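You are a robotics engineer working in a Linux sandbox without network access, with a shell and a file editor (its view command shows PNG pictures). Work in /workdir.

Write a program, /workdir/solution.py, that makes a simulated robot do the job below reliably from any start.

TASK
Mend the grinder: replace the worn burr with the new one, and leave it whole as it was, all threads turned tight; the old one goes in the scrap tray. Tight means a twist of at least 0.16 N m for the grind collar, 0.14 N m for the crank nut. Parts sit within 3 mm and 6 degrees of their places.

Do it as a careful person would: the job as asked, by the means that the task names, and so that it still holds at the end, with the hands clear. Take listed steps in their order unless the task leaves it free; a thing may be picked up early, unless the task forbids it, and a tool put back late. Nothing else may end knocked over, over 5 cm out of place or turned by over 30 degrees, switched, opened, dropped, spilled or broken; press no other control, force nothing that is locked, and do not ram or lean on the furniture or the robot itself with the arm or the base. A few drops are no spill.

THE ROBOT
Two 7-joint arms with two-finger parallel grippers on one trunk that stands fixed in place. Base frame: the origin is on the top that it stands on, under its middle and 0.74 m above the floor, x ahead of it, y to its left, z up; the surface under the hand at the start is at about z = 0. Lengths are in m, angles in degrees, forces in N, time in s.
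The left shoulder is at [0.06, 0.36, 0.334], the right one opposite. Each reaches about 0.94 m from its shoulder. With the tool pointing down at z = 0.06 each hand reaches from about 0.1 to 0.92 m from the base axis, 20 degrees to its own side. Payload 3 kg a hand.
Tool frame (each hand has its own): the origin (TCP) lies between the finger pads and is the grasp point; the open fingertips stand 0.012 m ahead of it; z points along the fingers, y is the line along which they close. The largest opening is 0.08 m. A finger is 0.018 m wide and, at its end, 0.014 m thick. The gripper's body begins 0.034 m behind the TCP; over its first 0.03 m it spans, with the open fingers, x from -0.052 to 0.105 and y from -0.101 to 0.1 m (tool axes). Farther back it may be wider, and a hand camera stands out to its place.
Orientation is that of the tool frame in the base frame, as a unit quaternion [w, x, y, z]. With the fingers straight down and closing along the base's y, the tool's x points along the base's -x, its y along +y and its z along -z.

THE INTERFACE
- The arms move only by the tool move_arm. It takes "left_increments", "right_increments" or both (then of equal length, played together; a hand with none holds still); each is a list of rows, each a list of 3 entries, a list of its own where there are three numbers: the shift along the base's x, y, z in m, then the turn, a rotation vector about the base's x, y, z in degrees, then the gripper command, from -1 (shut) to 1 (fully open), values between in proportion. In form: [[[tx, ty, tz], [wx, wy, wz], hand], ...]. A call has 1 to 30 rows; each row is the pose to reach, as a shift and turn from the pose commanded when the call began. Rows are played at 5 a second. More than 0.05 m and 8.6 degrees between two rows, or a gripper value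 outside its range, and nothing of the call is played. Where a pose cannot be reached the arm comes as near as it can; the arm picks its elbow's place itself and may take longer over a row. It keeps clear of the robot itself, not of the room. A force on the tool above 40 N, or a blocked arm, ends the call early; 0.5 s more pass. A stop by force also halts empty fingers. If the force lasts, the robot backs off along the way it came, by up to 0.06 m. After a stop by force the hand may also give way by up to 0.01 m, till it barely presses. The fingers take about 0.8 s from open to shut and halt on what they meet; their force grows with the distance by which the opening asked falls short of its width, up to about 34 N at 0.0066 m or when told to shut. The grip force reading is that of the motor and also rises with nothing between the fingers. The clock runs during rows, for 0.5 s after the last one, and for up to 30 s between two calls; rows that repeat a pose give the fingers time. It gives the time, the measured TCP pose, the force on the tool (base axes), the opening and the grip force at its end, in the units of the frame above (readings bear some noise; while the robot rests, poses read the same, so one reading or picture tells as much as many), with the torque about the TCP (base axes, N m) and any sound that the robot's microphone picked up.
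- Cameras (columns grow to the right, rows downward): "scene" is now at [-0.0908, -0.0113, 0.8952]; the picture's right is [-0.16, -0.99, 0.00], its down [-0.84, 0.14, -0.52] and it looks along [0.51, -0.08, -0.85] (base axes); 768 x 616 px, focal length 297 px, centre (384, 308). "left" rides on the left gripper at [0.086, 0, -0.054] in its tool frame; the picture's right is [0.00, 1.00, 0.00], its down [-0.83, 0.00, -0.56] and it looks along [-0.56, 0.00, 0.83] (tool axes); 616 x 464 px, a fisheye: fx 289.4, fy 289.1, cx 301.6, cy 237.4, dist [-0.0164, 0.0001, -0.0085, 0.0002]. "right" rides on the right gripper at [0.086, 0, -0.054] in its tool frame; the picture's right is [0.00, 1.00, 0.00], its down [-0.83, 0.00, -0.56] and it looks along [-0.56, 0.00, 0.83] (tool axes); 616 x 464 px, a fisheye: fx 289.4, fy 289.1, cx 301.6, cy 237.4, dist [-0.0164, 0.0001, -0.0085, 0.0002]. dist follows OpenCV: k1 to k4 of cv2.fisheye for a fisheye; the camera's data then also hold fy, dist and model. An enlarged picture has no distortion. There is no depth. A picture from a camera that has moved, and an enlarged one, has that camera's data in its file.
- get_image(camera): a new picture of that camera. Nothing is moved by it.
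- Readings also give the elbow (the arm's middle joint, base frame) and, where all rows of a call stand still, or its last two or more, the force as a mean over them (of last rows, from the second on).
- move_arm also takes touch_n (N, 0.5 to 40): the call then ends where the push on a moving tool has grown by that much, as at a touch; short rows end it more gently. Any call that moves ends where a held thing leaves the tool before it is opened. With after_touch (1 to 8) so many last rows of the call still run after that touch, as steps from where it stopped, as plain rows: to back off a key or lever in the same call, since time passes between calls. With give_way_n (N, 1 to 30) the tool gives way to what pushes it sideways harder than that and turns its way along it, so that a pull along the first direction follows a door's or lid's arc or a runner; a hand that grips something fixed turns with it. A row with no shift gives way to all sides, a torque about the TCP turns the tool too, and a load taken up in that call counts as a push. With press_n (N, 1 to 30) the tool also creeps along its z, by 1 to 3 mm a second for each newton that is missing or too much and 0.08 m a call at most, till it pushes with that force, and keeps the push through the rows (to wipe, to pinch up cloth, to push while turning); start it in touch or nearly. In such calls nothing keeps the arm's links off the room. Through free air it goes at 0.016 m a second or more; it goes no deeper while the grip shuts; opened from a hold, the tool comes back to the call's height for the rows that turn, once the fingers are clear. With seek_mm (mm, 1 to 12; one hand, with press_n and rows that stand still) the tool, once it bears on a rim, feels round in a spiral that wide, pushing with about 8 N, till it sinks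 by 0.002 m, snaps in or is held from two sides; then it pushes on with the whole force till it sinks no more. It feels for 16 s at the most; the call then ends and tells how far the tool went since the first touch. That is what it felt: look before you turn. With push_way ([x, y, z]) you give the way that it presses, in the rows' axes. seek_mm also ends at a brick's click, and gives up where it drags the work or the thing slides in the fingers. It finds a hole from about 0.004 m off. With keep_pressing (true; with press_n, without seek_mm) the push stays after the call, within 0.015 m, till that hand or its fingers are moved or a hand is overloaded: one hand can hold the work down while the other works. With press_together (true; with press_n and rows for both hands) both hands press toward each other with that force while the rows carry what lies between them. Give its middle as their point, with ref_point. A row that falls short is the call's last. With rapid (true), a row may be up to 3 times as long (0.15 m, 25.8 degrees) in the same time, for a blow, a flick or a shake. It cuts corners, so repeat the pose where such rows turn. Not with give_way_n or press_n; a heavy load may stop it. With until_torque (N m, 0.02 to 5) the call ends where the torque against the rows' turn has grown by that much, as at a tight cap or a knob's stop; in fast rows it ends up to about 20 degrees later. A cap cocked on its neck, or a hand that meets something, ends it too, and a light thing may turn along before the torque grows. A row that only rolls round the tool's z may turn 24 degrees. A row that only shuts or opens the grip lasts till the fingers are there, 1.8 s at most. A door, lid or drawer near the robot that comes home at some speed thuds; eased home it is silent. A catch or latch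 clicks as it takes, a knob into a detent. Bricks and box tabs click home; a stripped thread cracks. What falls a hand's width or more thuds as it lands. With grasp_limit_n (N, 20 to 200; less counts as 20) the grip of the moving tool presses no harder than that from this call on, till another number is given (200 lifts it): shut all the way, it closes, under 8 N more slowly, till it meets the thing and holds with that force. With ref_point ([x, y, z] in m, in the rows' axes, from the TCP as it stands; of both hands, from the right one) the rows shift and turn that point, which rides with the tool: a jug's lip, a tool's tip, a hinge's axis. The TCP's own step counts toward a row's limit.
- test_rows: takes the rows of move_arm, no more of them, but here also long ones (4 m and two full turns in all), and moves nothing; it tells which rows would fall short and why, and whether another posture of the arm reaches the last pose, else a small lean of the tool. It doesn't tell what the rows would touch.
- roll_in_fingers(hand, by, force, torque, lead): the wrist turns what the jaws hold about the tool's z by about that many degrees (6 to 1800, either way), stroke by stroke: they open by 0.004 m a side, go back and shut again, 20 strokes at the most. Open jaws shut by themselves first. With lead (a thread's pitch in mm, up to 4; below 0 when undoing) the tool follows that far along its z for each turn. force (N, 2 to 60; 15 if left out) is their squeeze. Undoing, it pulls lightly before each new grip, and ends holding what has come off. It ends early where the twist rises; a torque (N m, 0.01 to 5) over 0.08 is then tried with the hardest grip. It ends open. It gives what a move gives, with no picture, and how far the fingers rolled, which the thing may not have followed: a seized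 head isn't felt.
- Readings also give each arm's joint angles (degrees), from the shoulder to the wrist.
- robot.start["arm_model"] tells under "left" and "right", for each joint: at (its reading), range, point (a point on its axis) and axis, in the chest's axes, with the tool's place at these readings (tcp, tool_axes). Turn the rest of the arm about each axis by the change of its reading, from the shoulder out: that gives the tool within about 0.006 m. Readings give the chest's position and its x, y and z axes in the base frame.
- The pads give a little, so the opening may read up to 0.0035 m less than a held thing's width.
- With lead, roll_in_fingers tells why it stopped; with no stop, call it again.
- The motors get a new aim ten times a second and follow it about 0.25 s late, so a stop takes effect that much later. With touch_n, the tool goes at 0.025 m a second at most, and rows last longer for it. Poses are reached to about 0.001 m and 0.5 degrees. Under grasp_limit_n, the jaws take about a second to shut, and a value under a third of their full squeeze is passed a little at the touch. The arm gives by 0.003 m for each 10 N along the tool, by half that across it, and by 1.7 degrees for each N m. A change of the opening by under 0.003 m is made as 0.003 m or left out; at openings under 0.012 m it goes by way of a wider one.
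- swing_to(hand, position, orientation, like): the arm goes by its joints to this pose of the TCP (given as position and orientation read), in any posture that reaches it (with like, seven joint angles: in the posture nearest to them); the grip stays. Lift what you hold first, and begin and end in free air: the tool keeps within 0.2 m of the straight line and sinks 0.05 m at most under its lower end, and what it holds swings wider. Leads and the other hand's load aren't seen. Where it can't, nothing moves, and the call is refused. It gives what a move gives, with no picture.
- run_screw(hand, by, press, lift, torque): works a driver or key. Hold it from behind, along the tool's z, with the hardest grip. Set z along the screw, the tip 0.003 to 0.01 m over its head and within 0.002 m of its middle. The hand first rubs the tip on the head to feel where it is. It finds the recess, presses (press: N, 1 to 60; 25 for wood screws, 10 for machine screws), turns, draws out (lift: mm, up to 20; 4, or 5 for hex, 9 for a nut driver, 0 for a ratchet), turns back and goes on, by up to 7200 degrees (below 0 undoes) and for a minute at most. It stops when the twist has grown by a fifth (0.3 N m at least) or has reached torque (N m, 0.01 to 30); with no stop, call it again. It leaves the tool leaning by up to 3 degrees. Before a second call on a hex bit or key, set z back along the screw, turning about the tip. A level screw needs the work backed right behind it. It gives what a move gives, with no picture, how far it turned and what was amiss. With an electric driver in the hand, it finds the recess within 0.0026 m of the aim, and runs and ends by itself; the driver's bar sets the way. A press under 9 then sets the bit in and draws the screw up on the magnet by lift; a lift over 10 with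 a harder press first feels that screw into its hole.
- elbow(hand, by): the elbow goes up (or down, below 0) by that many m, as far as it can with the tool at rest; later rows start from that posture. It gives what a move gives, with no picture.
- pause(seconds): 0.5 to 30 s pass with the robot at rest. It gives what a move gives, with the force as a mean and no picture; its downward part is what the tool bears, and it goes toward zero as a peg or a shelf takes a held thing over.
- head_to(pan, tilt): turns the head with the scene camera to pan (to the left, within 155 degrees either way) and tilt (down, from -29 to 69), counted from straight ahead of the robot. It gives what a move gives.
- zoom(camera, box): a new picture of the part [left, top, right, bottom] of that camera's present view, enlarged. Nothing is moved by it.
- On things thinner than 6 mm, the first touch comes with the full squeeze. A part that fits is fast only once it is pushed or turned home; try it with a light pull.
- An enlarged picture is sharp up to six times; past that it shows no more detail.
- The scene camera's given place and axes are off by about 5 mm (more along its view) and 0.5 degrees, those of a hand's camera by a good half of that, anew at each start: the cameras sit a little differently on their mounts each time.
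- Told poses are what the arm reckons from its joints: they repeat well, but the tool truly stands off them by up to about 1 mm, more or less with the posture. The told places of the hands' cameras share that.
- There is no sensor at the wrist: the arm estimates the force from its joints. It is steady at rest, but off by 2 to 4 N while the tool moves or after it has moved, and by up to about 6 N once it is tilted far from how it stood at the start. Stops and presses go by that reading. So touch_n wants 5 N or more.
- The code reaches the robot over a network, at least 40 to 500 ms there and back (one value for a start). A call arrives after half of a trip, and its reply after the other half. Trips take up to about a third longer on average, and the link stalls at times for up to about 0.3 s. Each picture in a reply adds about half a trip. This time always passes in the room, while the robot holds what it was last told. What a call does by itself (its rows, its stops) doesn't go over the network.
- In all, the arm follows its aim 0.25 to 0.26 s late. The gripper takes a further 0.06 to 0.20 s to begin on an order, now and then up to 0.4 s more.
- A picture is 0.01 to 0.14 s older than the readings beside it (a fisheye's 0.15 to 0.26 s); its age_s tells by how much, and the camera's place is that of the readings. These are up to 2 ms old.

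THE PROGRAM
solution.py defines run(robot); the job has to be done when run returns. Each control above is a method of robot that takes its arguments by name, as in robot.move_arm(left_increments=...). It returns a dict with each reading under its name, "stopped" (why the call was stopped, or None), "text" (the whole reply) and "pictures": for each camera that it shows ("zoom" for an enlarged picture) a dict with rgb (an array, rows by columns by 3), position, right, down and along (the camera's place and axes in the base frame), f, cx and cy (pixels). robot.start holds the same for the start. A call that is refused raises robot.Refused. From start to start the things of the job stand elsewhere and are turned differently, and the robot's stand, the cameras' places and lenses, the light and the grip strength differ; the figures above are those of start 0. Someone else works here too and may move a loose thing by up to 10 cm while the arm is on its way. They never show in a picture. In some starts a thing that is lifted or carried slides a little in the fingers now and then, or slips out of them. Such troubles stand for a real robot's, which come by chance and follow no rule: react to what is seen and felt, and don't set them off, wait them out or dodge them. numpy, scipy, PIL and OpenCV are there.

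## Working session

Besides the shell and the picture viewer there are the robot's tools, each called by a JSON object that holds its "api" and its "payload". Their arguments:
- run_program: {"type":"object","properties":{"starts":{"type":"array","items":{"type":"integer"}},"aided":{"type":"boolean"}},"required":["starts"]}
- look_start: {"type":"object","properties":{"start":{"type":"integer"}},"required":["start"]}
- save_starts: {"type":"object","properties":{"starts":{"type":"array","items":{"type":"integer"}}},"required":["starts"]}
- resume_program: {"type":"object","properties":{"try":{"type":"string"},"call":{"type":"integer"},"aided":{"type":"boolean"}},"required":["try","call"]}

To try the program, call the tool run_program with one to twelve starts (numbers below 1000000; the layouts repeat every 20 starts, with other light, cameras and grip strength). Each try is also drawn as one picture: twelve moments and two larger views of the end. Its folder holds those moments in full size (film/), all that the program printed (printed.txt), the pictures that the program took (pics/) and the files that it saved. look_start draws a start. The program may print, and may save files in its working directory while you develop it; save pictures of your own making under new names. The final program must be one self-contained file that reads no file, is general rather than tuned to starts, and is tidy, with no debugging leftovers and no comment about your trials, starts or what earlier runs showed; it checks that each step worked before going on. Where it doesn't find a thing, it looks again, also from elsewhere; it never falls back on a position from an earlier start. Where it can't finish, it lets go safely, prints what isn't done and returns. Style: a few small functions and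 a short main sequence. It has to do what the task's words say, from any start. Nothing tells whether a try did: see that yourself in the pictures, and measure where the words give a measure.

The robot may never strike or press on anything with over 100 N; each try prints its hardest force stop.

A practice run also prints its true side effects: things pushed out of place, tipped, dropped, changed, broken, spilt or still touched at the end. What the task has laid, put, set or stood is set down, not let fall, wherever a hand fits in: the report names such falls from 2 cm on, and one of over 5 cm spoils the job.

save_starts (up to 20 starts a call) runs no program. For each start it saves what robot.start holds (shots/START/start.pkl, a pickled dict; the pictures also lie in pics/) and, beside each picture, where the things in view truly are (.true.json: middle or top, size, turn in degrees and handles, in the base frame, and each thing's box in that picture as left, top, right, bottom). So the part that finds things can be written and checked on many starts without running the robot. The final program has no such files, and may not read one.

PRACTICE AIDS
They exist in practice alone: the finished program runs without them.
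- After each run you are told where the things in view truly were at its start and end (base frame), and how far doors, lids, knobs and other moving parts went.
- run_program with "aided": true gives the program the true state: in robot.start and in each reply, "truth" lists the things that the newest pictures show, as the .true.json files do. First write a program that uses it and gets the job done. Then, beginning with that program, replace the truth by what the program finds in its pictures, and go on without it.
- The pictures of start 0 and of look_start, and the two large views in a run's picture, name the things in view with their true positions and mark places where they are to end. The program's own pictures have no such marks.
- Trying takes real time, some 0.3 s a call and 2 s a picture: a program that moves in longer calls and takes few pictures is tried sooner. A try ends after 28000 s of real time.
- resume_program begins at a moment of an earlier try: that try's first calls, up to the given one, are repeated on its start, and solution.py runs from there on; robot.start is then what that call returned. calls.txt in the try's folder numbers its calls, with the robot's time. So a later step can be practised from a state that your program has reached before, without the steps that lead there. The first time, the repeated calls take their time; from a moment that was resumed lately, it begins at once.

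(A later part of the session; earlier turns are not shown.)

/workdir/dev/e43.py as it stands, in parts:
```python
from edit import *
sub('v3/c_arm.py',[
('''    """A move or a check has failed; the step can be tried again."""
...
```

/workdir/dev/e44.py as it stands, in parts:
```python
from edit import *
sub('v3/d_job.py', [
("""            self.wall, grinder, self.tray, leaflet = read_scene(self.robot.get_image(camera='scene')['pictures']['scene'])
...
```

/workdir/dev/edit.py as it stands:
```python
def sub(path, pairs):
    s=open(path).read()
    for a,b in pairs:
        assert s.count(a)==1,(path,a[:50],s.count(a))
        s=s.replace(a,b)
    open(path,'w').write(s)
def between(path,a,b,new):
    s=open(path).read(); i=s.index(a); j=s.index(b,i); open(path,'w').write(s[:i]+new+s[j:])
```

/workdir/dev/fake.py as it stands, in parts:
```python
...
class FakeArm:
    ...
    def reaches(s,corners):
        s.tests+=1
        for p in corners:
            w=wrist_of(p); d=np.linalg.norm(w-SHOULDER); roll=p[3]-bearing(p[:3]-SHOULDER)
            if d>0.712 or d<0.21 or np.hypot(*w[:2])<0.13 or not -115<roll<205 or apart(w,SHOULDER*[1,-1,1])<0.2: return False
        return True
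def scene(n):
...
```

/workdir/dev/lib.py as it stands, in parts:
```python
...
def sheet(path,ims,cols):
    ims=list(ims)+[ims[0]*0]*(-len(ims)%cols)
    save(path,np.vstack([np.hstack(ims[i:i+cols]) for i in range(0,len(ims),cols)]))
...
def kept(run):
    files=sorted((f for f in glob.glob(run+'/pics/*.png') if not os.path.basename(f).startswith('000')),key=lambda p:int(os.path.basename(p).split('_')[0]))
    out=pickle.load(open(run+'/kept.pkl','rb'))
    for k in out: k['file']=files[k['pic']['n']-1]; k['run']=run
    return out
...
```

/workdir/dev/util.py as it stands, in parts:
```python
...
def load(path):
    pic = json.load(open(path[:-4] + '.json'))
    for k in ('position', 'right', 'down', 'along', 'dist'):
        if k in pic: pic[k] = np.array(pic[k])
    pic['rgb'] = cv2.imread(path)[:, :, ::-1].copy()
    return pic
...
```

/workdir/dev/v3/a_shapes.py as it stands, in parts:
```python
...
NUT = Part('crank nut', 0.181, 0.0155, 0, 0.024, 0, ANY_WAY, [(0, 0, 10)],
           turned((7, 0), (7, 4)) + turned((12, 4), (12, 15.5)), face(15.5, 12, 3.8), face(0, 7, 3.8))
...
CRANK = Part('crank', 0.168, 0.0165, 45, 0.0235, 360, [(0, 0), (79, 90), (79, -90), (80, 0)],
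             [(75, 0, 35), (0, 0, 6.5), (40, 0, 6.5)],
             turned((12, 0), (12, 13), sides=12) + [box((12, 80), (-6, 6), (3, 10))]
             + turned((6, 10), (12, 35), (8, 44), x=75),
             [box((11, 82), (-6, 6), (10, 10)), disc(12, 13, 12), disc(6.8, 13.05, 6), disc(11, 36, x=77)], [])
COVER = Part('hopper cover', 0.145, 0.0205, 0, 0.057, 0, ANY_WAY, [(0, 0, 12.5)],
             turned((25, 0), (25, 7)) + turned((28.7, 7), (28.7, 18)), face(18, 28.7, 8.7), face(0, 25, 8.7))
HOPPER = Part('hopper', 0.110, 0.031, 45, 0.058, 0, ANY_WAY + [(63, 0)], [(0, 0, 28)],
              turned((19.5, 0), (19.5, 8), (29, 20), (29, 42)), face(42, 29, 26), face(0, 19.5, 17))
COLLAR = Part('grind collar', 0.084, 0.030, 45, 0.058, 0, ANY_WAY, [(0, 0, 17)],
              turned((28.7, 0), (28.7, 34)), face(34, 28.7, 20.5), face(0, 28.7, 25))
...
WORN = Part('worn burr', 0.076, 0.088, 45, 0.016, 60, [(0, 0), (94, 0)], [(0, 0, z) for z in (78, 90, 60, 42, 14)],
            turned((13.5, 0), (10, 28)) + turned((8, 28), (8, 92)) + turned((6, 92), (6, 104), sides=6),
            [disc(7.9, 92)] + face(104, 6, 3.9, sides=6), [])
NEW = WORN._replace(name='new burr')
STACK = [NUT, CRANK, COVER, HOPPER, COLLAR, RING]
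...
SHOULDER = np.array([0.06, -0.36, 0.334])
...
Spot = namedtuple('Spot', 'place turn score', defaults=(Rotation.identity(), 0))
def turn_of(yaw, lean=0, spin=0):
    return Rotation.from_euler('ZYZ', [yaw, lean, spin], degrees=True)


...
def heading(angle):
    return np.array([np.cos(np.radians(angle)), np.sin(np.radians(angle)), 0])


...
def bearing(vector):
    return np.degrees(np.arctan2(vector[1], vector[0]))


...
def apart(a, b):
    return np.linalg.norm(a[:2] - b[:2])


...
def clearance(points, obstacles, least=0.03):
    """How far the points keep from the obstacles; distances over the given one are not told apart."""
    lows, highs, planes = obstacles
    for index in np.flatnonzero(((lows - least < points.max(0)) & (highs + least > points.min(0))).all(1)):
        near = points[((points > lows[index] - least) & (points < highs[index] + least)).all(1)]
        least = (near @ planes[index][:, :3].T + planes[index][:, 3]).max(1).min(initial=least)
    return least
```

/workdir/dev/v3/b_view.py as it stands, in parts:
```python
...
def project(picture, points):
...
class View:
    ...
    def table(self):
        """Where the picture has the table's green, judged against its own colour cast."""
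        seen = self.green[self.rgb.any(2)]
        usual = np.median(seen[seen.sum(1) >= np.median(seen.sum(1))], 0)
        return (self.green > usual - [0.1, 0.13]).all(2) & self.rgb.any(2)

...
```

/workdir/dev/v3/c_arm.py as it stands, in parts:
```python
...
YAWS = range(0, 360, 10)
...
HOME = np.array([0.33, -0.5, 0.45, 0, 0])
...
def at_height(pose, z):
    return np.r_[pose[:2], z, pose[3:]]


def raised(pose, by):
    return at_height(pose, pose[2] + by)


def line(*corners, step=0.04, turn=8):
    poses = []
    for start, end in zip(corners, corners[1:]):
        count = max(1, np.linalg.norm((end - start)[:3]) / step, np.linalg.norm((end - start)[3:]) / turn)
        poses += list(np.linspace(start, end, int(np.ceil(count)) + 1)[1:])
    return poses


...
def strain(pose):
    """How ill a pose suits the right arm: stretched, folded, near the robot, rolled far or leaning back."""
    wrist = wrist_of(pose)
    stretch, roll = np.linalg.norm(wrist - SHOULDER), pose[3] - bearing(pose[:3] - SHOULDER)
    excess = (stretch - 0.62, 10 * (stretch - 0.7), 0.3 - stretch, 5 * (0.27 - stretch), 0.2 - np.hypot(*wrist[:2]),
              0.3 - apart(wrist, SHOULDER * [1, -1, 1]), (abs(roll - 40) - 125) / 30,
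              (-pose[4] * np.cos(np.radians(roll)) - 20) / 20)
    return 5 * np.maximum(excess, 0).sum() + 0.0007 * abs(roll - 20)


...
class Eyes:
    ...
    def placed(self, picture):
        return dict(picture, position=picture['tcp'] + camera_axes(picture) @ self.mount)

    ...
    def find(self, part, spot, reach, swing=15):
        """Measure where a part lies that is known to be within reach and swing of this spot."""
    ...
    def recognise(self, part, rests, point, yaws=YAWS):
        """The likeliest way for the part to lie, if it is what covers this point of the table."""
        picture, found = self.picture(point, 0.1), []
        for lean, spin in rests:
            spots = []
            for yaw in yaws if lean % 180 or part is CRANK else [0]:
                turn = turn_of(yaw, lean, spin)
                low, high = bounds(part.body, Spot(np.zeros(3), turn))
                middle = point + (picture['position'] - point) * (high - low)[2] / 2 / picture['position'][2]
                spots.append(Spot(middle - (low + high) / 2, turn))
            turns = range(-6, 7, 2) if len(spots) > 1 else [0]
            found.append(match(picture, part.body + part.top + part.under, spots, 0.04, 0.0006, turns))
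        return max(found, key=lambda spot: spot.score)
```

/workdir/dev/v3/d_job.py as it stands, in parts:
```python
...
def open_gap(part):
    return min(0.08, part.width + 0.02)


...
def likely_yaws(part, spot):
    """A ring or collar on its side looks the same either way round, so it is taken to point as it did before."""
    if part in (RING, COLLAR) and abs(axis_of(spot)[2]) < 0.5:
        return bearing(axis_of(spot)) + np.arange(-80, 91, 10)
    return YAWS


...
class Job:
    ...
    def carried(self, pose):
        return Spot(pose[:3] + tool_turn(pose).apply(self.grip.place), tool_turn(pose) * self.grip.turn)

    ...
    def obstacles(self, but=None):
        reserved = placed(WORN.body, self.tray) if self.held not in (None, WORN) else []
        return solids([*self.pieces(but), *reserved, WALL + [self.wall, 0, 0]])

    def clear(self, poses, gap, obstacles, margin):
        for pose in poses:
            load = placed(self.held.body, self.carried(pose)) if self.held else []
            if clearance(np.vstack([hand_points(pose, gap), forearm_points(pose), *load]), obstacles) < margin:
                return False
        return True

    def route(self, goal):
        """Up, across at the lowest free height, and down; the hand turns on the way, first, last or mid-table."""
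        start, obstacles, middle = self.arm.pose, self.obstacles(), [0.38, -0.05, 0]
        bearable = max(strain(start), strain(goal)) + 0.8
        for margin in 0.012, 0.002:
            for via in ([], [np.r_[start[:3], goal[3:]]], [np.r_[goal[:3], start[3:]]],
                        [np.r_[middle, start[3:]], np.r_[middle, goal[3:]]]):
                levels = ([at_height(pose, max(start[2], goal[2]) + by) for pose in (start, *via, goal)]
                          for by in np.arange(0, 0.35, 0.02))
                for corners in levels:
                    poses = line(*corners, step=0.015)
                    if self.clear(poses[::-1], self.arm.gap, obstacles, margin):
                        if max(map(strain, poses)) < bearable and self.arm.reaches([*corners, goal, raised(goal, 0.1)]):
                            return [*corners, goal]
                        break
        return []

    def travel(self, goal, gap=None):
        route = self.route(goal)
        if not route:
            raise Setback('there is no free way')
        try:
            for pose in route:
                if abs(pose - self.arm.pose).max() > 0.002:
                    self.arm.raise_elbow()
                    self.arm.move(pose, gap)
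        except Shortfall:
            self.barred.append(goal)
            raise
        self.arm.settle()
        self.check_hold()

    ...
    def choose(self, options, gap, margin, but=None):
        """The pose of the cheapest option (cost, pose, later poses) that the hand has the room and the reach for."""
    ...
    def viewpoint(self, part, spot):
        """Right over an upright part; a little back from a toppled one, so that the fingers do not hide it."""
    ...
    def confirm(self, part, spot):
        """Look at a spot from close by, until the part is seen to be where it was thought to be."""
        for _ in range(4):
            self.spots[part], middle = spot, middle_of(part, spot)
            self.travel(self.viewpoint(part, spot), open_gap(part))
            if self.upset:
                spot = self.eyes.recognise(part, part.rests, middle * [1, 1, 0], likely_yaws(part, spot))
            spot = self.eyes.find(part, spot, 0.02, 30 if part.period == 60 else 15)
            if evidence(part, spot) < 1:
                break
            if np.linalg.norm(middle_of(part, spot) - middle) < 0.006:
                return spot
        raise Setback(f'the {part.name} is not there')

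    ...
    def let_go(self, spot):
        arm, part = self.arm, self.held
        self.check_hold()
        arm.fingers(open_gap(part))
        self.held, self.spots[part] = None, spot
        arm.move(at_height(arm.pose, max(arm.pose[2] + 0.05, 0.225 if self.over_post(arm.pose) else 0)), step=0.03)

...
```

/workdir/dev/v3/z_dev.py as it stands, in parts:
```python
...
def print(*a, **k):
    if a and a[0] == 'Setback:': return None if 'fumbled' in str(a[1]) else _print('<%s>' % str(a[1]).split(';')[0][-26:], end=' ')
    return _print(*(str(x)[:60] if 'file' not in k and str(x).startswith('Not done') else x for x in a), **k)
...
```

```bash
cd /workdir/dev && cat lib.py && cat > sim.py <<'EOF'
# offline walk through the nominal job: only the planner is real
from fake import *
class SimArm(FakeArm):
    opening=0.08; sound='snap'; length=0; worst=0
    @property
    def position(s): return s.pose[:3]
    def reaches(s,corners): return FakeArm.reaches(s,line(s.pose,*corners,step=0.05))
    def move(s,pose,gap=None,step=0): s.length+=np.linalg.norm((pose-s.pose)[:3]); s.worst=max(s.worst,max(map(strain,line(s.pose,pose)))); s.pose=pose.copy(); s.gap=gap or s.gap
    def play(s,poses,gaps=None,**k): s.pose=poses[-1].copy()
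    def feel(s,z,*a,**k): s.pose=at_height(s.pose,z); return False
    def fingers(s,gap): s.gap=gap; s.opening=gap+0.009
    def settle(s): pass
    def raise_elbow(s): pass
    def swing_home(s): s.pose=HOME.copy(); s.swings=getattr(s,'swings',0)+1
class SimJob(Job):
    def locate(s,part): s.travel(s.viewpoint(part,s.spots[part]),open_gap(part))
    def locate_tray(s): s.travel(s.choose([(0,np.r_[s.tray.place[:2],0.22,yaw,45]) for yaw in YAWS],s.arm.gap,0.012))
    def unscrew(s,part,t): s.arm.pose=np.r_[s.axis[:2],s.arm.pose[2]+0.009,t.high,part.tilt]
    def tighten(s,part,t): s.arm.pose[3]=t.low+40
    def insert(s,part): s.arm.pose=at_height(s.arm.pose,part.seat+part.hold)
    def align(s,part): s.travel(np.r_[s.axis[:2],0.245,90,45])
    def check_hold(s): pass
    def set_down(s,pose): s.travel(raised(pose,0.05)); s.arm.pose=pose.copy(); s.parked.append(np.round(pose[[0,1,3]]*[1000,1000,1]).astype(int).tolist()); s.let_go(s.carried(pose))
def simjob(n):
    job=scene(n); del job.set_down; job.__class__=SimJob; job.arm=SimArm(); job.arm.pose=np.r_[job.axis[:2],0.245,90,45]; job.parked=[]
    job.robot=type('R',(),dict(Refused=KeyError))
    return job
def steps(job): return [(job.locate,NEW)]+[(job.remove,p) for p in STACK]+[(job.scrap,WORN)]+[(job.mount,p) for p in [NEW]+STACK[::-1]]
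EOF
cat > t47.py <<'EOF'
from sim import *
job=simjob(13)
for p,s in {NUT:(.239,.1054,0),CRANK:(.239,.2027,192),COVER:(.2152,.0324,0),HOPPER:(.239,-.5027,0),COLLAR:(.12,-.5757,0)}.items(): job.spots[p]=Spot(np.array([*s[:2],0]),turn_of(s[2]))
start=job.arm.pose=np.array([0.1208,-0.5754,0.0807,-74.45,45]); goal=np.r_[job.axis[:2],0.225,90,45]; O=job.obstacles(); middle=[0.38,-0.05,0]
print(strain(start),strain(goal))
for via in ([], [np.r_[start[:3], goal[3:]]], [np.r_[goal[:3], start[3:]]],[np.r_[middle, start[3:]], np.r_[middle, goal[3:]]],[np.array([.38,-.44,0,8,45])]):
    out=[]
    for by in np.arange(0,.35,.04):
        c=[at_height(p,.225+by) for p in (start,*via,goal)]; P=line(*c,step=.015)
        out.append('%s%.1f'%('+' if job.clear(P,.078,O,.012) else '-',max(map(strain,P))))
    print(out)
EOF
python t47.py
```

```text
import sys, pickle, glob, json, time, os
sys.path.insert(0,'/workdir/dev')
exec(''.join(open('/workdir/dev/v3/'+f).read() for f in ('a_shapes.py','b_view.py','c_arm.py','d_job.py')))
from util import load, save
from index import index
np.set_printoptions(precision=2,suppress=True,linewidth=220)
P={'crank nut':NUT,'grinder crank':CRANK,'hopper cover':COVER,'copper hopper':HOPPER,'grind collar':COLLAR,'grinding ring':RING,'worn burr':WORN,'new burr':NEW}
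def frame(p): return np.array([p['right'],p['down'],p['along']]).T
def fix(p,t): return dict(p,position=p['position']+frame(p)@t)
def draw(v,shape,spot,size=300):
    im=np.clip(v.rgb,0,255).astype(np.uint8); k=size/im.shape[0]
    im=cv2.resize(im,(size,size),interpolation=cv2.INTER_CUBIC)
    for pc in placed(shape,spot):
        cv2.polylines(im,[cv2.convexHull(np.int32(((v.pixels(pc)+0.5)*k-0.5)*16))],True,(0,255,255),1,cv2.LINE_AA,4)
    return im
def sheet(path,ims,cols):
    ims=list(ims)+[ims[0]*0]*(-len(ims)%cols)
    save(path,np.vstack([np.hstack(ims[i:i+cols]) for i in range(0,len(ims),cols)]))
def label(im,t): cv2.putText(im,t,(3,12),0,0.42,(255,255,0),1,cv2.LINE_AA); return im
MOUNT=np.array([0,-0.0411,-0.093])
def loadz(d):
    p=load(d['zoom']); q=load(d['full'])
    p['position']=d['tcp']+(p['position']-q['position'])+frame(p)@MOUNT
    return p
def kept(run):
    files=sorted((f for f in glob.glob(run+'/pics/*.png') if not os.path.basename(f).startswith('000')),key=lambda p:int(os.path.basename(p).split('_')[0]))
    out=pickle.load(open(run+'/kept.pkl','rb'))
    for k in out: k['file']=files[k['pic']['n']-1]; k['run']=run
    return out
def pic_of(k): return dict(k['pic'],rgb=cv2.imread(k['file'])[:,:,::-1].copy())
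def spot_of(t): return Spot(t[0],Rotation.from_quat(t[1]),t[2])
PN={p.name:p for p in P.values()}
def lean_of(s): return np.degrees(np.arccos(np.clip(s.turn.apply([0,0,1])[2],-1,1)))
0.014148781592780468 0.017499999999999998
['+0.8', '+0.3', '+0.1', '+0.0', '+0.0', '+0.0', '+0.0', '+0.0', '+0.0']
['+13.8', '-13.2', '+12.1', '+11.0', '+9.8', '+8.7', '+7.5', '+6.3', '+5.9']
['+7.5', '+7.3', '+6.9', '+6.5', '+6.4', '+6.4', '+6.4', '+6.4', '+6.4']
['+6.1', '+6.1', '+6.1', '+6.1', '+6.1', '+6.1', '+6.1', '+6.1', '+6.1']
['-0.0', '+0.0', '+0.0', '+0.0', '+0.0', '+0.0', '+0.0', '+0.0', '+0.0']
```

```bash
cd /workdir/dev && cat > e45.py <<'EOF'
from edit import *
sub('v3/d_job.py', [
("""                    if self.clear(poses[::-1], self.arm.gap, obstacles, margin):
                        if max(map(strain, poses)) < bearable and self.arm.reaches([*corners, goal, raised(goal, 0.1)]):
""", """                    if max(map(strain, poses[::2])) < bearable and self.clear(poses, self.arm.gap, obstacles, margin):
                        if self.arm.reaches([*corners, goal, raised(goal, 0.1)]):
"""),
("""                    poses = line(*corners, step=0.015)
""", """                    poses = line(*corners, step=0.015)[::-1]
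"""),
("""self.eyes.recognise(part, part.rests, middle * [1, 1, 0], likely_yaws(part, spot))""", """self.eyes.recognise(part, part.rests, middle, likely_yaws(part, spot))"""),
])
sub('v3/c_arm.py', [
("""        \"\"\"The likeliest way for the part to lie, if it is what covers this point of the table.\"\"\"
        picture, found = self.picture(point, 0.1), []
""", """        \"\"\"The likeliest way for the part to lie on the table, if it is what the camera sees toward this point.\"\"\"
        picture, found = self.picture(point, 0.1), []
        ray = picture['position'] - point
"""),
("""                middle = point + (picture['position'] - point) * (high - low)[2] / 2 / picture['position'][2]
""", """                middle = point + ray * ((high - low)[2] / 2 - point[2]) / ray[2]
"""),
])
EOF
python e45.py && cat > t48.py <<'EOF'
from sim import *
from multiprocessing import Pool
def work(a):
    n,seed=a; rng=np.random.default_rng(seed*100+n); job=simjob(n); t0=time.time()
    job.wall+=rng.uniform(-.02,.02); job.axis=job.axis+np.r_[rng.normal(0,.001,2),0]
    job.spots[NEW]=Spot(job.spots[NEW].place,turn_of(rng.uniform(0,60)))
    if seed:
        O=job.obstacles(NEW)
        for _ in range(100):
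            p=job.spots[NEW].place+rng.uniform(0,.1)*heading(rng.uniform(0,360))
            if clearance((p+[0,0,.02])[None],O,.1)>0.03: job.spots[NEW]=Spot(p,turn_of(rng.uniform(0,60))); break
    msg='ok'
    for f,p in steps(job):
        try: f(p); job.barred=[]
        except Setback as e: msg='FAIL %s %s %s at %s'%(f.__name__,p.name,e,job.arm.pose); break
    return n,seed,msg,round(job.arm.length,1),round(job.arm.worst,2),getattr(job.arm,'swings',0),round(time.time()-t0),job.parked[:6]
if __name__=='__main__':
    N=sorted(int(os.path.basename(d)) for d in glob.glob('/workdir/shots/*'))[:20]
    with Pool(2) as pool:
        for r in pool.map(work,[(n,s) for s in map(int,sys.argv[1:]) for n in N],1): print(*r)
EOF
timeout 560 python t48.py 0
```

```text
0 0 ok 13.1 0.93 0 10 [[549, -16, 55], [477, 32, 83], [477, 130, 70], [144, -186, 64], [310, -430, 44], [596, 57, 138]]
1 0 ok 13.5 0.26 0 10 [[239, 130, 90], [334, -284, 56], [382, -162, 72], [144, 57, 19], [215, 227, -5], [168, -138, 64]]
2 0 ok 13.0 0.25 0 11 [[239, 130, 90], [215, -211, 84], [549, 57, 60], [310, -308, 32], [144, 57, 19], [168, -138, 64]]
3 0 ok 14.6 0.2 0 9 [[501, -41, 56], [168, 32, 55], [572, -89, 28], [191, 130, 35], [596, 32, 136], [215, -503, -63]]
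4 0 ok 13.8 0.37 0 10 [[549, 130, 65], [191, -162, 76], [239, -41, 61], [310, -186, 115], [144, 105, 20], [263, -357, 1]]
5 0 ok 12.5 0.92 0 10 [[239, 32, 85], [525, -114, 48], [596, -65, 49], [310, -381, 15], [144, -186, 64], [239, 105, 49]]
6 0 ok 15.7 0.61 0 10 [[549, 105, 64], [239, -527, -23], [215, 178, 154], [263, -308, 54], [287, -600, -27], [120, 81, 42]]
7 0 ok 14.5 0.24 0 9 [[430, 81, 90], [549, 8, 117], [525, 81, 64], [168, 130, 38], [239, -503, -39], [263, -600, -30]]
8 0 ok 12.5 1.64 0 10 [[334, 57, 77], [215, -41, 84], [596, -65, 49], [239, 57, 67], [263, -332, 28], [406, 81, 152]]
9 0 ok 13.9 0.43 0 9 [[263, 81, 85], [287, 154, 26], [215, -16, 26], [239, -259, 9], [263, 251, -8], [239, -454, -28]]
10 0 FAIL mount grind collar there is no free way at [  0.24  -0.5    0.08 -20.    45.  ] 9.9 0.39 0 11 [[477, 154, 91], [287, -405, -51], [191, 203, 157], [263, -235, 92], [239, -503, -19], [549, 57, 120]]
11 0 FAIL remove grind collar the hand cannot get there at [  0.27  -0.05   0.24 140.    45.  ] 3.9 0.46 0 11 [[453, 32, 65], [263, -308, 54], [477, -41, 57], [144, 154, 1]]
12 0 ok 12.5 0.82 0 9 [[596, 32, 56], [215, -16, 86], [406, -211, 63], [263, -259, 26], [191, 81, 53], [572, 105, 142]]
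13 0 ok 14.2 0.34 0 11 [[263, 105, 86], [144, 130, 20], [215, 32, 88], [596, -114, 105], [263, 203, 10], [215, -527, -47]]
14 0 ok 13.3 0.25 0 9 [[525, -16, 56], [168, 105, 37], [239, 154, 91], [525, -138, 66], [620, -41, 110], [239, -478, -53]]
15 0 FAIL mount grind collar there is no free way at [  0.5    0.06   0.08 110.    45.  ] 8.9 0.5 0 8 [[453, -41, 59], [406, 32, 69], [382, 130, 77], [525, -114, 88], [501, 57, 123], [477, 178, 152]]
16 0 FAIL remove grind collar the hand cannot get there at [  0.27   0.     0.24 140.    45.  ] 3.8 0.46 0 10 [[406, 130, 75], [477, 8, 81], [501, 105, 67], [358, 227, -17]]
17 0 ok 13.2 1.65 0 9 [[310, 57, 79], [215, -41, 84], [310, 154, 84], [287, -332, 27], [191, 57, 52], [215, 178, 34]]
18 0 ok 15.9 0.37 0 10 [[430, 81, 90], [168, 105, 37], [525, 32, 60], [525, 154, 148], [239, -503, -19], [334, -527, -51]]
19 0 ok 16.4 1.73 0 10 [[501, -41, 56], [572, 8, 116], [501, 81, 65], [239, -478, -33], [263, -600, -30], [120, -600, -36]]
```

```bash
cd /workdir/dev && sed -i 's/np.hypot(\*w\[:2\])<0.13/np.hypot(*w[:2])<0.08/' fake.py && timeout 570 python t48.py 0 1 2 3 | awk '{print}' | cut -c1-170 | awk '$3!="ok" || $5>1.0 || $6>0'
```

```text
8 0 ok 12.5 1.64 0 10 [[334, 57, 77], [215, -41, 84], [596, -65, 49], [239, 57, 67], [263, -332, 28], [406, 81, 152]]
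17 0 ok 13.2 1.65 0 9 [[310, 57, 79], [215, -41, 84], [310, 154, 84], [287, -332, 27], [191, 57, 52], [215, 178, 34]]
19 0 ok 16.4 1.73 0 10 [[501, -41, 56], [572, 8, 116], [501, 81, 65], [239, -478, -33], [263, -600, -30], [120, -600, -36]]
0 1 ok 15.0 1.16 0 10 [[549, -16, 55], [310, -357, 41], [501, 81, 65], [144, -186, 64], [191, -527, -32], [263, -576, -27]]
8 1 ok 12.3 1.6 0 10 [[334, 57, 77], [215, -41, 84], [596, -65, 49], [239, 57, 67], [263, -332, 28], [406, 81, 152]]
17 1 ok 12.2 1.67 0 9 [[310, 57, 79], [215, -41, 84], [620, -114, 4], [287, -332, 27], [215, 57, 50], [382, 105, 155]]
1 2 ok 13.4 1.36 0 11 [[239, 130, 90], [287, -235, 29], [382, -162, 72], [144, 57, 19], [358, -308, 70], [168, -138, 64]]
8 2 ok 12.7 1.64 0 9 [[334, 57, 77], [215, -41, 84], [596, -65, 49], [239, 57, 67], [287, -381, 15], [406, 81, 152]]
17 2 ok 13.3 1.65 0 9 [[310, 57, 79], [215, -41, 84], [310, 154, 84], [287, -332, 27], [191, 57, 52], [215, 178, 34]]
6 3 ok 15.9 1.3 0 11 [[549, 105, 64], [239, -527, -23], [215, 178, 154], [263, -308, 54], [287, -600, -27], [120, 81, 42]]
8 3 ok 12.3 1.66 0 10 [[334, 57, 77], [215, -41, 84], [596, -65, 49], [239, 57, 67], [263, -332, 28], [406, 81, 152]]
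9 3 ok 14.0 1.1 0 10 [[263, 81, 85], [287, 154, 26], [215, -16, 26], [239, -259, 9], [263, 251, -8], [239, -454, -28]]
17 3 ok 13.2 1.6 0 10 [[310, 57, 79], [215, -41, 84], [310, 154, 84], [287, -332, 27], [191, 57, 52], [215, 178, 34]]
19 3 ok 16.3 1.22 0 11 [[501, -41, 56], [572, 8, 116], [501, 81, 65], [239, -478, -33], [263, -600, -30], [120, -600, -36]]
```

```bash
cd /workdir && sed -n 140,175p runs/031_start116/log.txt | cut -c1-220 | grep -v ' move \| pic '; echo; sed -n 236,275p runs/031_start111/log.txt | cut -c1-220 | grep -v ' move \| pic '; echo; grep -B8 -A3 swing_home runs/031_start118/log.txt | cut -c1-200 | grep -v ' move \| pic '
```

```text
 622.8 c377    choose 0.062 0.012 -> [0.2632, -0.5998, 0.035, -70.0, 45.0] [0.1s] 
 643.2 c391 >> insert grinding ring
 655.6 c397 >> mount grind collar
 655.6 c397 >> locate grind collar
 655.6 c399    choose 0.078 0.012 -> [0.1676, -0.5514, 0.079, -40.0, 45.0] [0.1s] 
 668.3 c405      elbow [-0.0211, -0.3359, 0.65] [-33.4, -28.3, -17.6, 149.7, -12.4, 102.7, -3.4] 
 672.5 c410    find grind collar Spot([ 167.6 -551.4    0. ] ypr[ 139.9    0.  -110.1] 0.00) 0.02 15 -> Spot([ 149.6 -529.     0. ] ypr[ 139.9    0.  -110.1] 0.06) [0.0s] TRUE [[0.073, -0.537, 0.017], 163.0, 0, [0.0, 0.0
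 672.5 c410 !! confirm grind collar Spot([ 167.6 -551.4    0. ] ypr[ 139.9    0.  -110.1] 0.00) the grind collar is not there [ 0.1677 -0.5518  0.0796] [-40.  45.]
 672.5 c412    choose 0.08 0.02 -> [0.15, -0.55, 0.37, -40.0, 20.0] [0.1s] 
 679.6 c418    strays [[69.0, -538.0]]
 679.6 c420    recognise grind collar [0.0692, -0.5379, 0.0] -> Spot([  72.3 -537.3    0. ] ypr[0. 0. 0.] 0.64) [0.3s] TRUE [[0.073, -0.537, 0.017], 163.0, 0, [0.0, 0.034]]
 679.6 c422    choose 0.078 0.012 -> [0.086, -0.5749, 0.114, -70.0, 45.0] [0.0s] 
 687.6 c429    recognise grind collar [0.0723, -0.5373, 0.0] -> Spot([  72.5 -536.6    0. ] ypr[0. 0. 0.] 0.67) [0.3s] TRUE [[0.073, -0.537, 0.017], 163.0, 0, [0.0, 0.034]]
 687.6 c431    find grind collar Spot([  72.5 -536.6    0. ] ypr[0. 0. 0.] 0.67) 0.02 15 -> Spot([  72.4 -536.4    0. ] ypr[0. 0. 0.] 0.64) [0.0s] TRUE [[0.073, -0.537, 0.017], 163.0, 0, [0.0, 0.034]]
 687.6 c431    confirm grind collar Spot([  72.3 -537.3    0. ] ypr[0. 0. 0.] 0.64) -> Spot([  72.4 -536.4    0. ] ypr[0. 0. 0.] 0.64) [0.4s] 
 687.6 c431 >> grasp grind collar
 687.6 c433    choose 0.078 0.012 -> [0.0724, -0.5364, 0.03, -80.0, 45.0] [0.1s] 
 698.9 c442 !! mount grind collar there is no free way [ 0.0723 -0.5356  0.0801] [-80.  45.]
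 698.9 c442 >> free_hand 
 703.2 c444 >> park 
 703.2 c444    landing  -> (0.03 45) [0.0s] 
 703.2 c446    choose 0.078 0.025 -> [0.1676, -0.5514, 0.03, -40.6459, 45.0] [0.6s] 

1037.0 c561 >> park 
1037.0 c561    landing  -> (0.01564 55) [0.0s] 
1037.0 c563    choose 0.044 0.025 -> [0.2867, -0.5027, 0.0156, -112.1933, 55.0] [2.6s] 
1044.6 c565      elbow [0.245, -0.216, 0.5609] [34.1, 31.6, 10.8, 120.4, 68.2, 27.1, -124.2] 
1064.7 c574 >> locate crank nut
1071.1 c578      elbow [-0.0171, -0.2599, 0.6349] [-56.6, -37.2, -6.7, 142.6, 38.7, 109.8, 53.1] 
1078.1 c581 >> swing_home 
1079.3 c583    choose 0.044 0.012 -> [0.3162, -0.5248, 0.1054, -50.0, 45.0] [0.1s] 
1088.7 c590    recognise crank nut [0.2905, -0.4941, 0.0] -> Spot([ 287.3 -511.6    0. ] ypr[0. 0. 0.] 0.91) [0.2s] TRUE [[0.287, -0.512, 0.008], 60.0, 0, [0.0, 0.016]]
1088.7 c592    find crank nut Spot([ 287.3 -511.6    0. ] ypr[0. 0. 0.] 0.91) 0.02 15 -> Spot([ 287.8 -511.4    0. ] ypr[0. 0. 0.] 0.71) [0.1s] TRUE [[0.287, -0.512, 0.008], 60.0, 0, [0.0, 0.016]]
1088.7 c594    choose 0.044 0.012 -> [0.2878, -0.5114, 0.0605, -50.0, 45.0] [0.0s] 
1098.7 c600    recognise crank nut [0.2878, -0.5114, 0.0] -> Spot([ 287.  -511.6    0. ] ypr[0. 0. 0.] 0.88) [0.2s] TRUE [[0.287, -0.512, 0.008], 60.0, 0, [0.0, 0.016]]
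1098.7 c602    find crank nut Spot([ 287.  -511.6    0. ] ypr[0. 0. 0.] 0.88) 0.02 15 -> Spot([ 286.8 -511.6    0. ] ypr[0. 0. 0.] 0.58) [0.1s] TRUE [[0.287, -0.512, 0.008], 60.0, 0, [0.0, 0.016]]
1098.7 c602    confirm crank nut Spot([ 286.9 -502.2   13.3] ypr[-22.2  90.   67.8] 0.00) -> Spot([ 286.8 -511.6    0. ] ypr[0. 0. 0.] 0.58) [0.7s] 
1098.7 c602 >> grasp crank nut
1098.7 c604    choose 0.044 0.012 -> [0.2868, -0.5116, 0.0155, -10.0, 0.0] [0.1s] 
1117.7 c614      test right hand would fall short: row 2, 3, 4, 5, 6, 7 (row 2: the arm would meet the robot's body; short by 0.032 m and 15.0 degrees; 
1117.7 c615      test right hand would fall short: row 2, 3, 4, 5, 6, 7, 8 (row 2: the arm would meet the robot's body; short by 0.389 m and 0.0 degrees
1117.7 c616      test right hand would fall short: row 2, 3, 4, 5, 6, 7, 8, 9 (row 2: the arm would meet the robot's body; short by 0.384 m and 0.0 degr
1117.7 c617      test right hand would fall short: row 2, 3, 4, 5, 6, 7 (row 2: the arm would meet the robot's body; short by 0.032 m and 15.0 degrees; 
1117.7 c618      test right hand would fall short: row 2, 3, 4, 5, 6, 7, 8 (row 2: the arm would meet the robot's body; short by 0.389 m and 0.0 degrees
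1117.7 c619      test right hand would fall short: row 2, 3, 4, 5, 6, 7, 8, 9 (row 2: the arm would meet the robot's body; short by 0.384 m and 0.0 degr
1117.7 c619 !! mount crank nut there is no free way [ 0.2868 -0.5116  0.0656] [-10.   0.]
1117.7 c619 >> free_hand 
1125.6 c621 >> park 
1125.6 c621    landing  -> (0.0155 0) [0.0s] 
1125.6 c623      test right hand would fall short: row 2, 3, 4, 5 (row 2: the arm would meet the robot's body; short by 0.212 m and 37.0 degrees; anothe
1125.6 c624      test right hand would fall short: row 4, 5, 6 (row 4: the arm would meet the robot's body; short by 0.511 m and 0.0 degrees; another po
1125.6 c625      test right hand would fall short: row 2, 3, 4, 5, 6 (row 2: the arm would meet the robot's body; short by 0.512 m and 0.0 degrees; anot
1125.6 c626      test right hand would fall short: row 2, 3, 4, 5, 6, 7 (row 2: the arm would meet the robot's body; short by 0.384 m and 0.0 degrees; a
1125.6 c627      test right hand would fall short: row 2, 3, 4, 5 (row 2: the arm would meet the robot's body; short by 0.212 m and 37.0 degrees; anothe

 494.7 c266 >> locate_tray 
 494.7 c268    choose 0.007 0.012 -> [0.3416, 0.2816, 0.22, -10.0, 45.0] [0.0s] 
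 502.8 c277    choose 0.036 0.012 -> [0.3425, 0.2853, 0.092, -10.0, 45.0] [0.1s] 
 516.9 c286 >> locate worn burr
 522.4 c291 >> swing_home 
 526.0 c293    choose 0.036 0.012 -> [0.3425, 0.2853, 0.153, 210.0, 25.0] [0.7s] 
```

```bash
cd /workdir && sed -n 208,236p runs/031_start111/log.txt | cut -c1-250 | grep -v ' move \| pic '; sed -n 275,300p runs/031_start111/log.txt | cut -c1-260 | grep -v ' move \| pic '; cat dev/t29.py | head -30; grep -n '^ *\(58[0-9]\|59[0-9]\|6[01][0-9]\)\b' runs/031_start111/calls.txt | cut -c1-150 | head -50
```

```text
 976.4 c517    choose 0.044 0.012 -> [0.4543, 0.0328, 0.0155, 60.0, 0.0] [0.1s] 
 992.4 c525 !! mount crank nut stopped in row 2 (right hand): the held thing left the tool; the commanded pose is now the measured one [0.4537 0.032  0.0653] [60.0014  0.0992]
 992.4 c525 >> free_hand 
 996.7 c527 >> mount crank nut
 996.7 c527 >> locate crank nut
 996.7 c529    choose 0.08 0.02 -> [0.45, 0.05, 0.37, 80.0, 20.0] [0.1s] 
1005.5 c536    strays [[463.0, 81.0]]
1005.5 c538    recognise crank nut [0.463, 0.0808, 0.0] -> Spot([460.7  78.8   0. ] ypr[0. 0. 0.] 0.83) [0.2s] TRUE [[0.454, 0.032, 0.008], -86.0, 0, [0.0, 0.016]]
1005.5 c540    recognise crank nut [0.3224, 0.2683, 0.0] -> Spot([321. 291.  12.] ypr[-147.7   90.  -154. ] 0.33) [0.2s] TRUE [[0.454, 0.032, 0.008], -86.0, 0, [0.0, 0.016]]
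1005.5 c542    choose 0.044 0.012 -> [0.4607, 0.0788, 0.0605, 110.0, 45.0] [0.1s] 
1019.3 c549    recognise crank nut [0.4607, 0.0788, 0.0] -> Spot([461.9  78.3   0. ] ypr[0. 0. 0.] 0.85) [0.2s] TRUE [[0.454, 0.032, 0.008], -86.0, 0, [0.0, 0.016]]
1019.3 c551    find crank nut Spot([461.9  78.3   0. ] ypr[0. 0. 0.] 0.85) 0.02 15 -> Spot([461.8  78.   15.5] ypr[180. 180.   0.] 0.72) [0.1s] TRUE [[0.454, 0.032, 0.008], -86.0, 0, [0.0, 0.016]]
1019.3 c551    confirm crank nut Spot([460.7  78.8   0. ] ypr[0. 0. 0.] 0.83) -> Spot([461.8  78.   15.5] ypr[180. 180.   0.] 0.72) [0.4s] 
1019.3 c551 >> grasp crank nut
1019.3 c553    choose 0.044 0.012 -> [0.4623, 0.0758, 0.016, 105.0, -35.0] [0.1s] 
1037.0 c561 >> park 
1125.6 c627      test right hand would fall short: row 2, 3, 4, 5 (row 2: the arm would meet the robot's body; short by 0.212 m and 37.0 degrees; anothe
1125.6 c628      test right hand would fall short: row 4, 5, 6 (row 4: the arm would meet the robot's body; short by 0.511 m and 0.0 degrees; another po
1125.6 c629      test right hand would fall short: row 2, 3, 4, 5, 6 (row 2: joint 2, 4 at its end (1 is at the shoulder); short by 0.52 m and 0.0 degre
1125.6 c630      test right hand would fall short: row 2, 3, 4, 5, 6, 7 (row 2: the arm would meet the robot's body; short by 0.381 m and 0.0 degrees; a
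1125.6 c631      test right hand would fall short: row 2, 3, 4, 5 (row 2: the arm would meet the robot's body; short by 0.19 m and 25.0 degrees; another
1125.6 c632      test right hand would fall short: row 4, 5, 6 (row 4: the arm would meet the robot's body; short by 0.471 m and 0.0 degrees; another po
1125.6 c633      test right hand would fall short: row 2, 3, 4, 5, 6 (row 2: the arm would meet the robot's body; short by 0.471 m and 0.0 degrees; anot
1125.6 c634      test right hand would fall short: row 2, 3, 4, 5, 6, 7 (row 2: the arm would meet the robot's body; short by 0.384 m and 0.0 degrees; a
1125.6 c635    choose 0.044 0.025 -> [0.4533, 0.0324, 0.0155, 64.9343, 0.0] [2.1s] 
1125.6 c636      test right hand would fall short: row 2, 3, 4, 5 (row 2: the arm would meet the robot's body; short by 0.19 m and 25.0 degrees; another
1125.6 c637      test right hand would fall short: row 4, 5, 6 (row 4: the arm would meet the robot's body; short by 0.471 m and 0.0 degrees; another po
1125.6 c638      test right hand would fall short: row 2, 3, 4, 5, 6 (row 2: the arm would meet the robot's body; short by 0.471 m and 0.0 degrees; anot
1125.6 c639      test right hand would fall short: row 2, 3, 4, 5, 6, 7 (row 2: the arm would meet the robot's body; short by 0.384 m and 0.0 degrees; a
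1138.7 c641      elbow [0.1241, -0.1979, 0.6098] [95.4, 34.0, -108.0, 173.8, 63.8, 36.2, -64.7] 
1145.3 c643      elbow [0.173, -0.205, 0.598] [60.0, 21.6, -14.8, 126.0, 9.8, 33.5, -26.9] 
1157.2 c650 >> mount crank nut
1157.2 c650 >> locate crank nut
1157.2 c652    choose 0.044 0.012 -> [0.4533, 0.0324, 0.0605, 80.0, 45.0] [0.1s] 
1165.0 c659    recognise crank nut [0.4533, 0.0324, 0.0] -> Spot([454.2  33.4   0. ] ypr[0. 0. 0.] 0.78) [0.2s] TRUE [[0.454, 0.033, 0.008], 136.0, 0, [0.0, 0.016]]
1165.0 c661    find crank nut Spot([454.2  33.4   0. ] ypr[0. 0. 0.] 0.78) 0.02 15 -> Spot([454.1  33.6   0. ] ypr[0. 0. 0.] 0.64) [0.1s] TRUE [[0.454, 0.033, 0.008], 136.0, 0, [0.0, 0.016]]
1165.0 c661    confirm crank nut Spot([453.3  32.4  -0. ] ypr[74.9  0.  82.5] 0.00) -> Spot([454.1  33.6   0. ] ypr[0. 0. 0.] 0.64) [0.4s] 
from lib import *
import kin,re
rows=[]
for f in sorted(glob.glob('/workdir/runs/0[23]*_*/elbow.npy')):
    e=np.load(f); last=None
    for q in e[:,3:]:
        if last is not None and abs(q-last).max()<6: continue
        last=q; t,R,pts,ax=kin.fk('right',q)
        yaw=np.degrees(np.arctan2(-R[0,1],R[1,1])); tilt=np.degrees(np.arctan2(R[2,0],-R[2,2]))
        rows.append(np.r_[t,yaw,tilt,q,pts[3],pts[5],int(f[14:17]),int(re.search(r'start(\d+)',f).group(1))])
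np.save('t29.npy',np.array(rows)); print(len(rows))
580:580 1076.7 s pause
581:581 1078.1 s move_arm
582:582 1079.3 s swing_to
583:583 1079.8 s test_rows
584:584 1080.3 s test_rows
585:585 1083.1 s move_arm
586:586 1085.9 s move_arm
587:587 1087.4 s pause
588:588 1088.7 s move_arm
589:589 1089.2 s get_image
590:590 1089.9 s zoom
591:591 1090.7 s get_image
592:592 1091.4 s zoom
593:593 1092.2 s test_rows
594:594 1092.8 s test_rows
595:595 1093.2 s test_rows
596:596 1094.5 s move_arm
597:597 1095.8 s move_arm
598:598 1097.3 s pause
599:599 1098.7 s move_arm
600:600 1099.2 s get_image
601:601 1100.1 s get_image
602:602 1100.8 s zoom
603:603 1101.8 s test_rows
604:604 1102.3 s test_rows
605:605 1102.8 s test_rows
606:606 1104.0 s move_arm
607:607 1108.7 s move_arm
608:608 1110.1 s pause
609:609 1111.5 s move_arm
610:610 1114.5 s move_arm
611:611 1116.3 s move_arm
612:612 1117.7 s move_arm
613:613 1118.1 s test_rows
614:614 1118.7 s test_rows
615:615 1119.2 s test_rows
616:616 1119.7 s test_rows
617:617 1120.2 s test_rows
618:618 1120.7 s test_rows
619:619 1121.3 s test_rows
```

```bash
cd /workdir/dev && cat > e46.py <<'EOF'
from edit import *
between('v3/d_job.py', "    def route(self, goal):", "    def travel(self, goal", '''    def route(self, goal):
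        """The corners of the easiest way to the goal that is free and in reach; empty if there is none."""
        obstacles, options = self.obstacles(), sorted(ways(self.arm.pose, goal), key=lambda way: way[0])
        for margin in 0.012, 0.002:
            failed = []
            for _, kind, corners in options:
                if kind not in failed and self.clear(line(*corners, step=0.015), self.arm.gap, obstacles, margin):
                    if self.arm.reaches([*corners, goal, raised(goal, 0.1)]):
                        return [*corners, goal]
                    failed.append(kind)
        return []

''')
sub('v3/c_arm.py', [
("""              0.3 - apart(wrist, SHOULDER * [1, -1, 1]), (abs(roll - 40) - 125) / 30,
              (-pose[4] * np.cos(np.radians(roll)) - 20) / 20)
    return 5 * np.maximum(excess, 0).sum() + 0.0007 * abs(roll - 20)
""", """              0.18 - apart(wrist, SHOULDER), 0.3 - apart(wrist, SHOULDER * [1, -1, 1]), (abs(roll - 40) - 125) / 30,
              (-pose[4] * np.cos(np.radians(roll)) - 20) / 20)
    return 5 * np.maximum(excess, 0).sum() + 0.0007 * abs(roll - 20)


def ways(start, goal):
    \"\"\"(cost, kind, corners) of ways across: straight, round the shoulder, or turning first, last or mid-table.\"\"\"
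    half, middle, bearable = (start + goal) / 2, [0.38, -0.05, 0], max(strain(start), strain(goal)) + 0.8
    vias = ([], [np.r_[SHOULDER + 0.4 * heading(bearing(half[:3] - SHOULDER)), half[3:]]], [np.r_[start[:3], goal[3:]]],
            [np.r_[goal[:3], start[3:]]], [np.r_[middle, start[3:]], np.r_[middle, goal[3:]]])
    for kind, via in enumerate(vias):
        for by in 0, 0.02, 0.04, 0.07, 0.1, 0.13, 0.16, 0.2, 0.25, 0.3:
            corners = [at_height(pose, max(start[2], goal[2]) + by) for pose in (start, *via, goal)]
            strains = [strain(pose) for pose in line(*corners, step=0.06, turn=16)]
            if max(strains) < bearable:
                yield kind / 5 + 2 * by + sum(strains) / 3, kind, corners
"""),
])
EOF
python e46.py && sed -i 's/s.length+=np.linalg.norm((pose-s.pose)\[:3\]); s.worst=max(s.worst,max(map(strain,line(s.pose,pose))));/s.length+=np.linalg.norm((pose-s.pose)[:3]); s.worst,s.where=max((s.worst,s.where),*((strain(p),np.round(p,2).tolist()) for p in line(s.pose,pose)));/; s/length=0; worst=0/length=0; worst=0; where=[]/' sim.py && sed -i 's/round(time.time()-t0),job.parked\[:6\]/round(time.time()-t0),job.arm.where/' t48.py && timeout 570 python t48.py 0
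```

```text
0 0 ok 13.1 0.93 0 12 [0.37, -0.1, 0.22, 210.0, 0.0]
1 0 ok 13.6 0.26 0 12 [0.43, 0.2, 0.3, 154.0, 45.0]
2 0 ok 13.0 0.25 0 12 [0.53, 0.25, 0.3, 160.0, 45.0]
3 0 ok 14.6 0.2 0 10 [0.32, -0.1, 0.24, 140.0, 45.0]
4 0 ok 14.0 0.26 0 12 [0.29, 0.07, 0.24, 100.71, 45.0]
5 0 ok 12.5 0.92 0 12 [0.37, -0.1, 0.22, 210.0, 0.0]
6 0 ok 16.3 0.36 0 12 [0.12, -0.19, 0.11, 60.0, 45.0]
7 0 ok 14.5 0.24 0 11 [0.32, -0.05, 0.24, 140.0, 45.0]
8 0 ok 12.5 1.64 0 12 [0.42, -0.1, 0.22, 210.0, 0.0]
9 0 ok 13.9 0.43 0 12 [0.12, -0.19, 0.11, 60.0, 45.0]
10 0 ok 15.0 0.38 0 14 [0.27, 0.05, 0.24, 140.0, 45.0]
11 0 ok 13.1 0.46 0 12 [0.27, -0.05, 0.24, 140.0, 45.0]
12 0 ok 12.6 0.82 0 11 [0.42, -0.05, 0.22, 210.0, 0.0]
13 0 ok 14.2 0.34 0 13 [0.3, -0.23, 0.11, 45.0, 20.0]
14 0 ok 13.3 0.25 0 11 [0.32, -0.05, 0.24, 140.0, 45.0]
15 0 ok 13.0 0.59 0 10 [0.27, -0.1, 0.2, 90.0, 0.0]
16 0 ok 16.5 0.49 0 12 [0.27, 0.0, 0.31, 140.0, 45.0]
17 0 ok 13.2 1.65 0 11 [0.42, -0.1, 0.22, 210.0, 0.0]
18 0 ok 15.9 0.37 0 13 [0.34, 0.28, 0.3, -10.0, 45.0]
19 0 ok 17.2 1.73 0 12 [0.12, -0.24, 0.11, 60.0, 45.0]
```

```bash
cd /workdir/dev && cat > t49.py <<'EOF'
from lib import *
run='/workdir/runs/031_start119'
K=[k for k in kept(run) if k['kind']=='recognise' and k['pic']['tcp'][2]<0.2][:4]
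files=sorted((f for f in glob.glob(run+'/pics/*.png') if not os.path.basename(f).startswith('000')),key=lambda p:int(os.path.basename(p).split('_')[0]))
ims=[]
for k in K:
    full=load(files[k['pic']['n']-2]); full['position']=k['pic']['position']
    e=Eyes.__new__(Eyes); e.picture=lambda c,h: full
    for rests in ([NEW.rests[0]],[NEW.rests[1]]):
        s=e.recognise(NEW,rests,np.array([0.4533,-0.0892,0.052])); f=e.find(NEW,s,0.02,30)
        print(k['call'],rests,s.place*1000,round(s.score,2),f.place*1000,round(f.score,2))
    ims.append(cv2.resize(full['rgb'],(462,348)))
sheet('out.png',ims[:2],2)
EOF
python t49.py
```

```text
335 [(0, 0)] [452.71 -89.4    0.  ] 0.46 [452.71 -89.4    0.  ] 0.53
335 [(94, 0)] [409.95 -32.91  14.4 ] 0.18 [408.17 -33.65  14.4 ] 0.19
362 [(0, 0)] [452.91 -89.59   0.  ] 0.38 [453.06 -89.44   0.  ] 0.43
362 [(94, 0)] [408.   -33.21  14.4 ] 0.19 [407.89 -33.42  14.4 ] 0.19
385 [(0, 0)] [453.1  -89.59   0.  ] 0.43 [453.1  -89.85   0.  ] 0.47
385 [(94, 0)] [ 508.02 -118.72   14.4 ] 0.17 [ 507.91 -118.83   14.4 ] 0.17
415 [(0, 0)] [480.3  -66.93   0.  ] 0.18 [482.59 -64.38   0.  ] 0.49
415 [(94, 0)] [505.91 -36.1   14.4 ] 0.18 [507.04 -36.3   14.4 ] 0.19
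```

```bash
cd /workdir/dev && cat >> t49.py <<'EOF'
ims=[]
for k in (K[0],K[3]):
    full=load(files[k['pic']['n']-2]); full['position']=k['pic']['position']; print(full['position'])
    im=full['rgb'].copy()
    for pl,col in (([0.453,-0.0894,0],(0,255,255)),([0.4826,-0.0644,0],(255,0,0))):
        for pc in placed(NEW.top,Spot(np.array(pl))):
            cv2.polylines(im,[cv2.convexHull(np.int32(project(full,pc)))],True,col,1)
    ims.append(cv2.resize(im[150:400,180:430],(500,500),interpolation=cv2.INTER_CUBIC))
sheet('out.png',ims,2)
EOF
python t49.py | tail -2
```

```text
[ 0.44 -0.11  0.25]
[ 0.44 -0.11  0.25]
```

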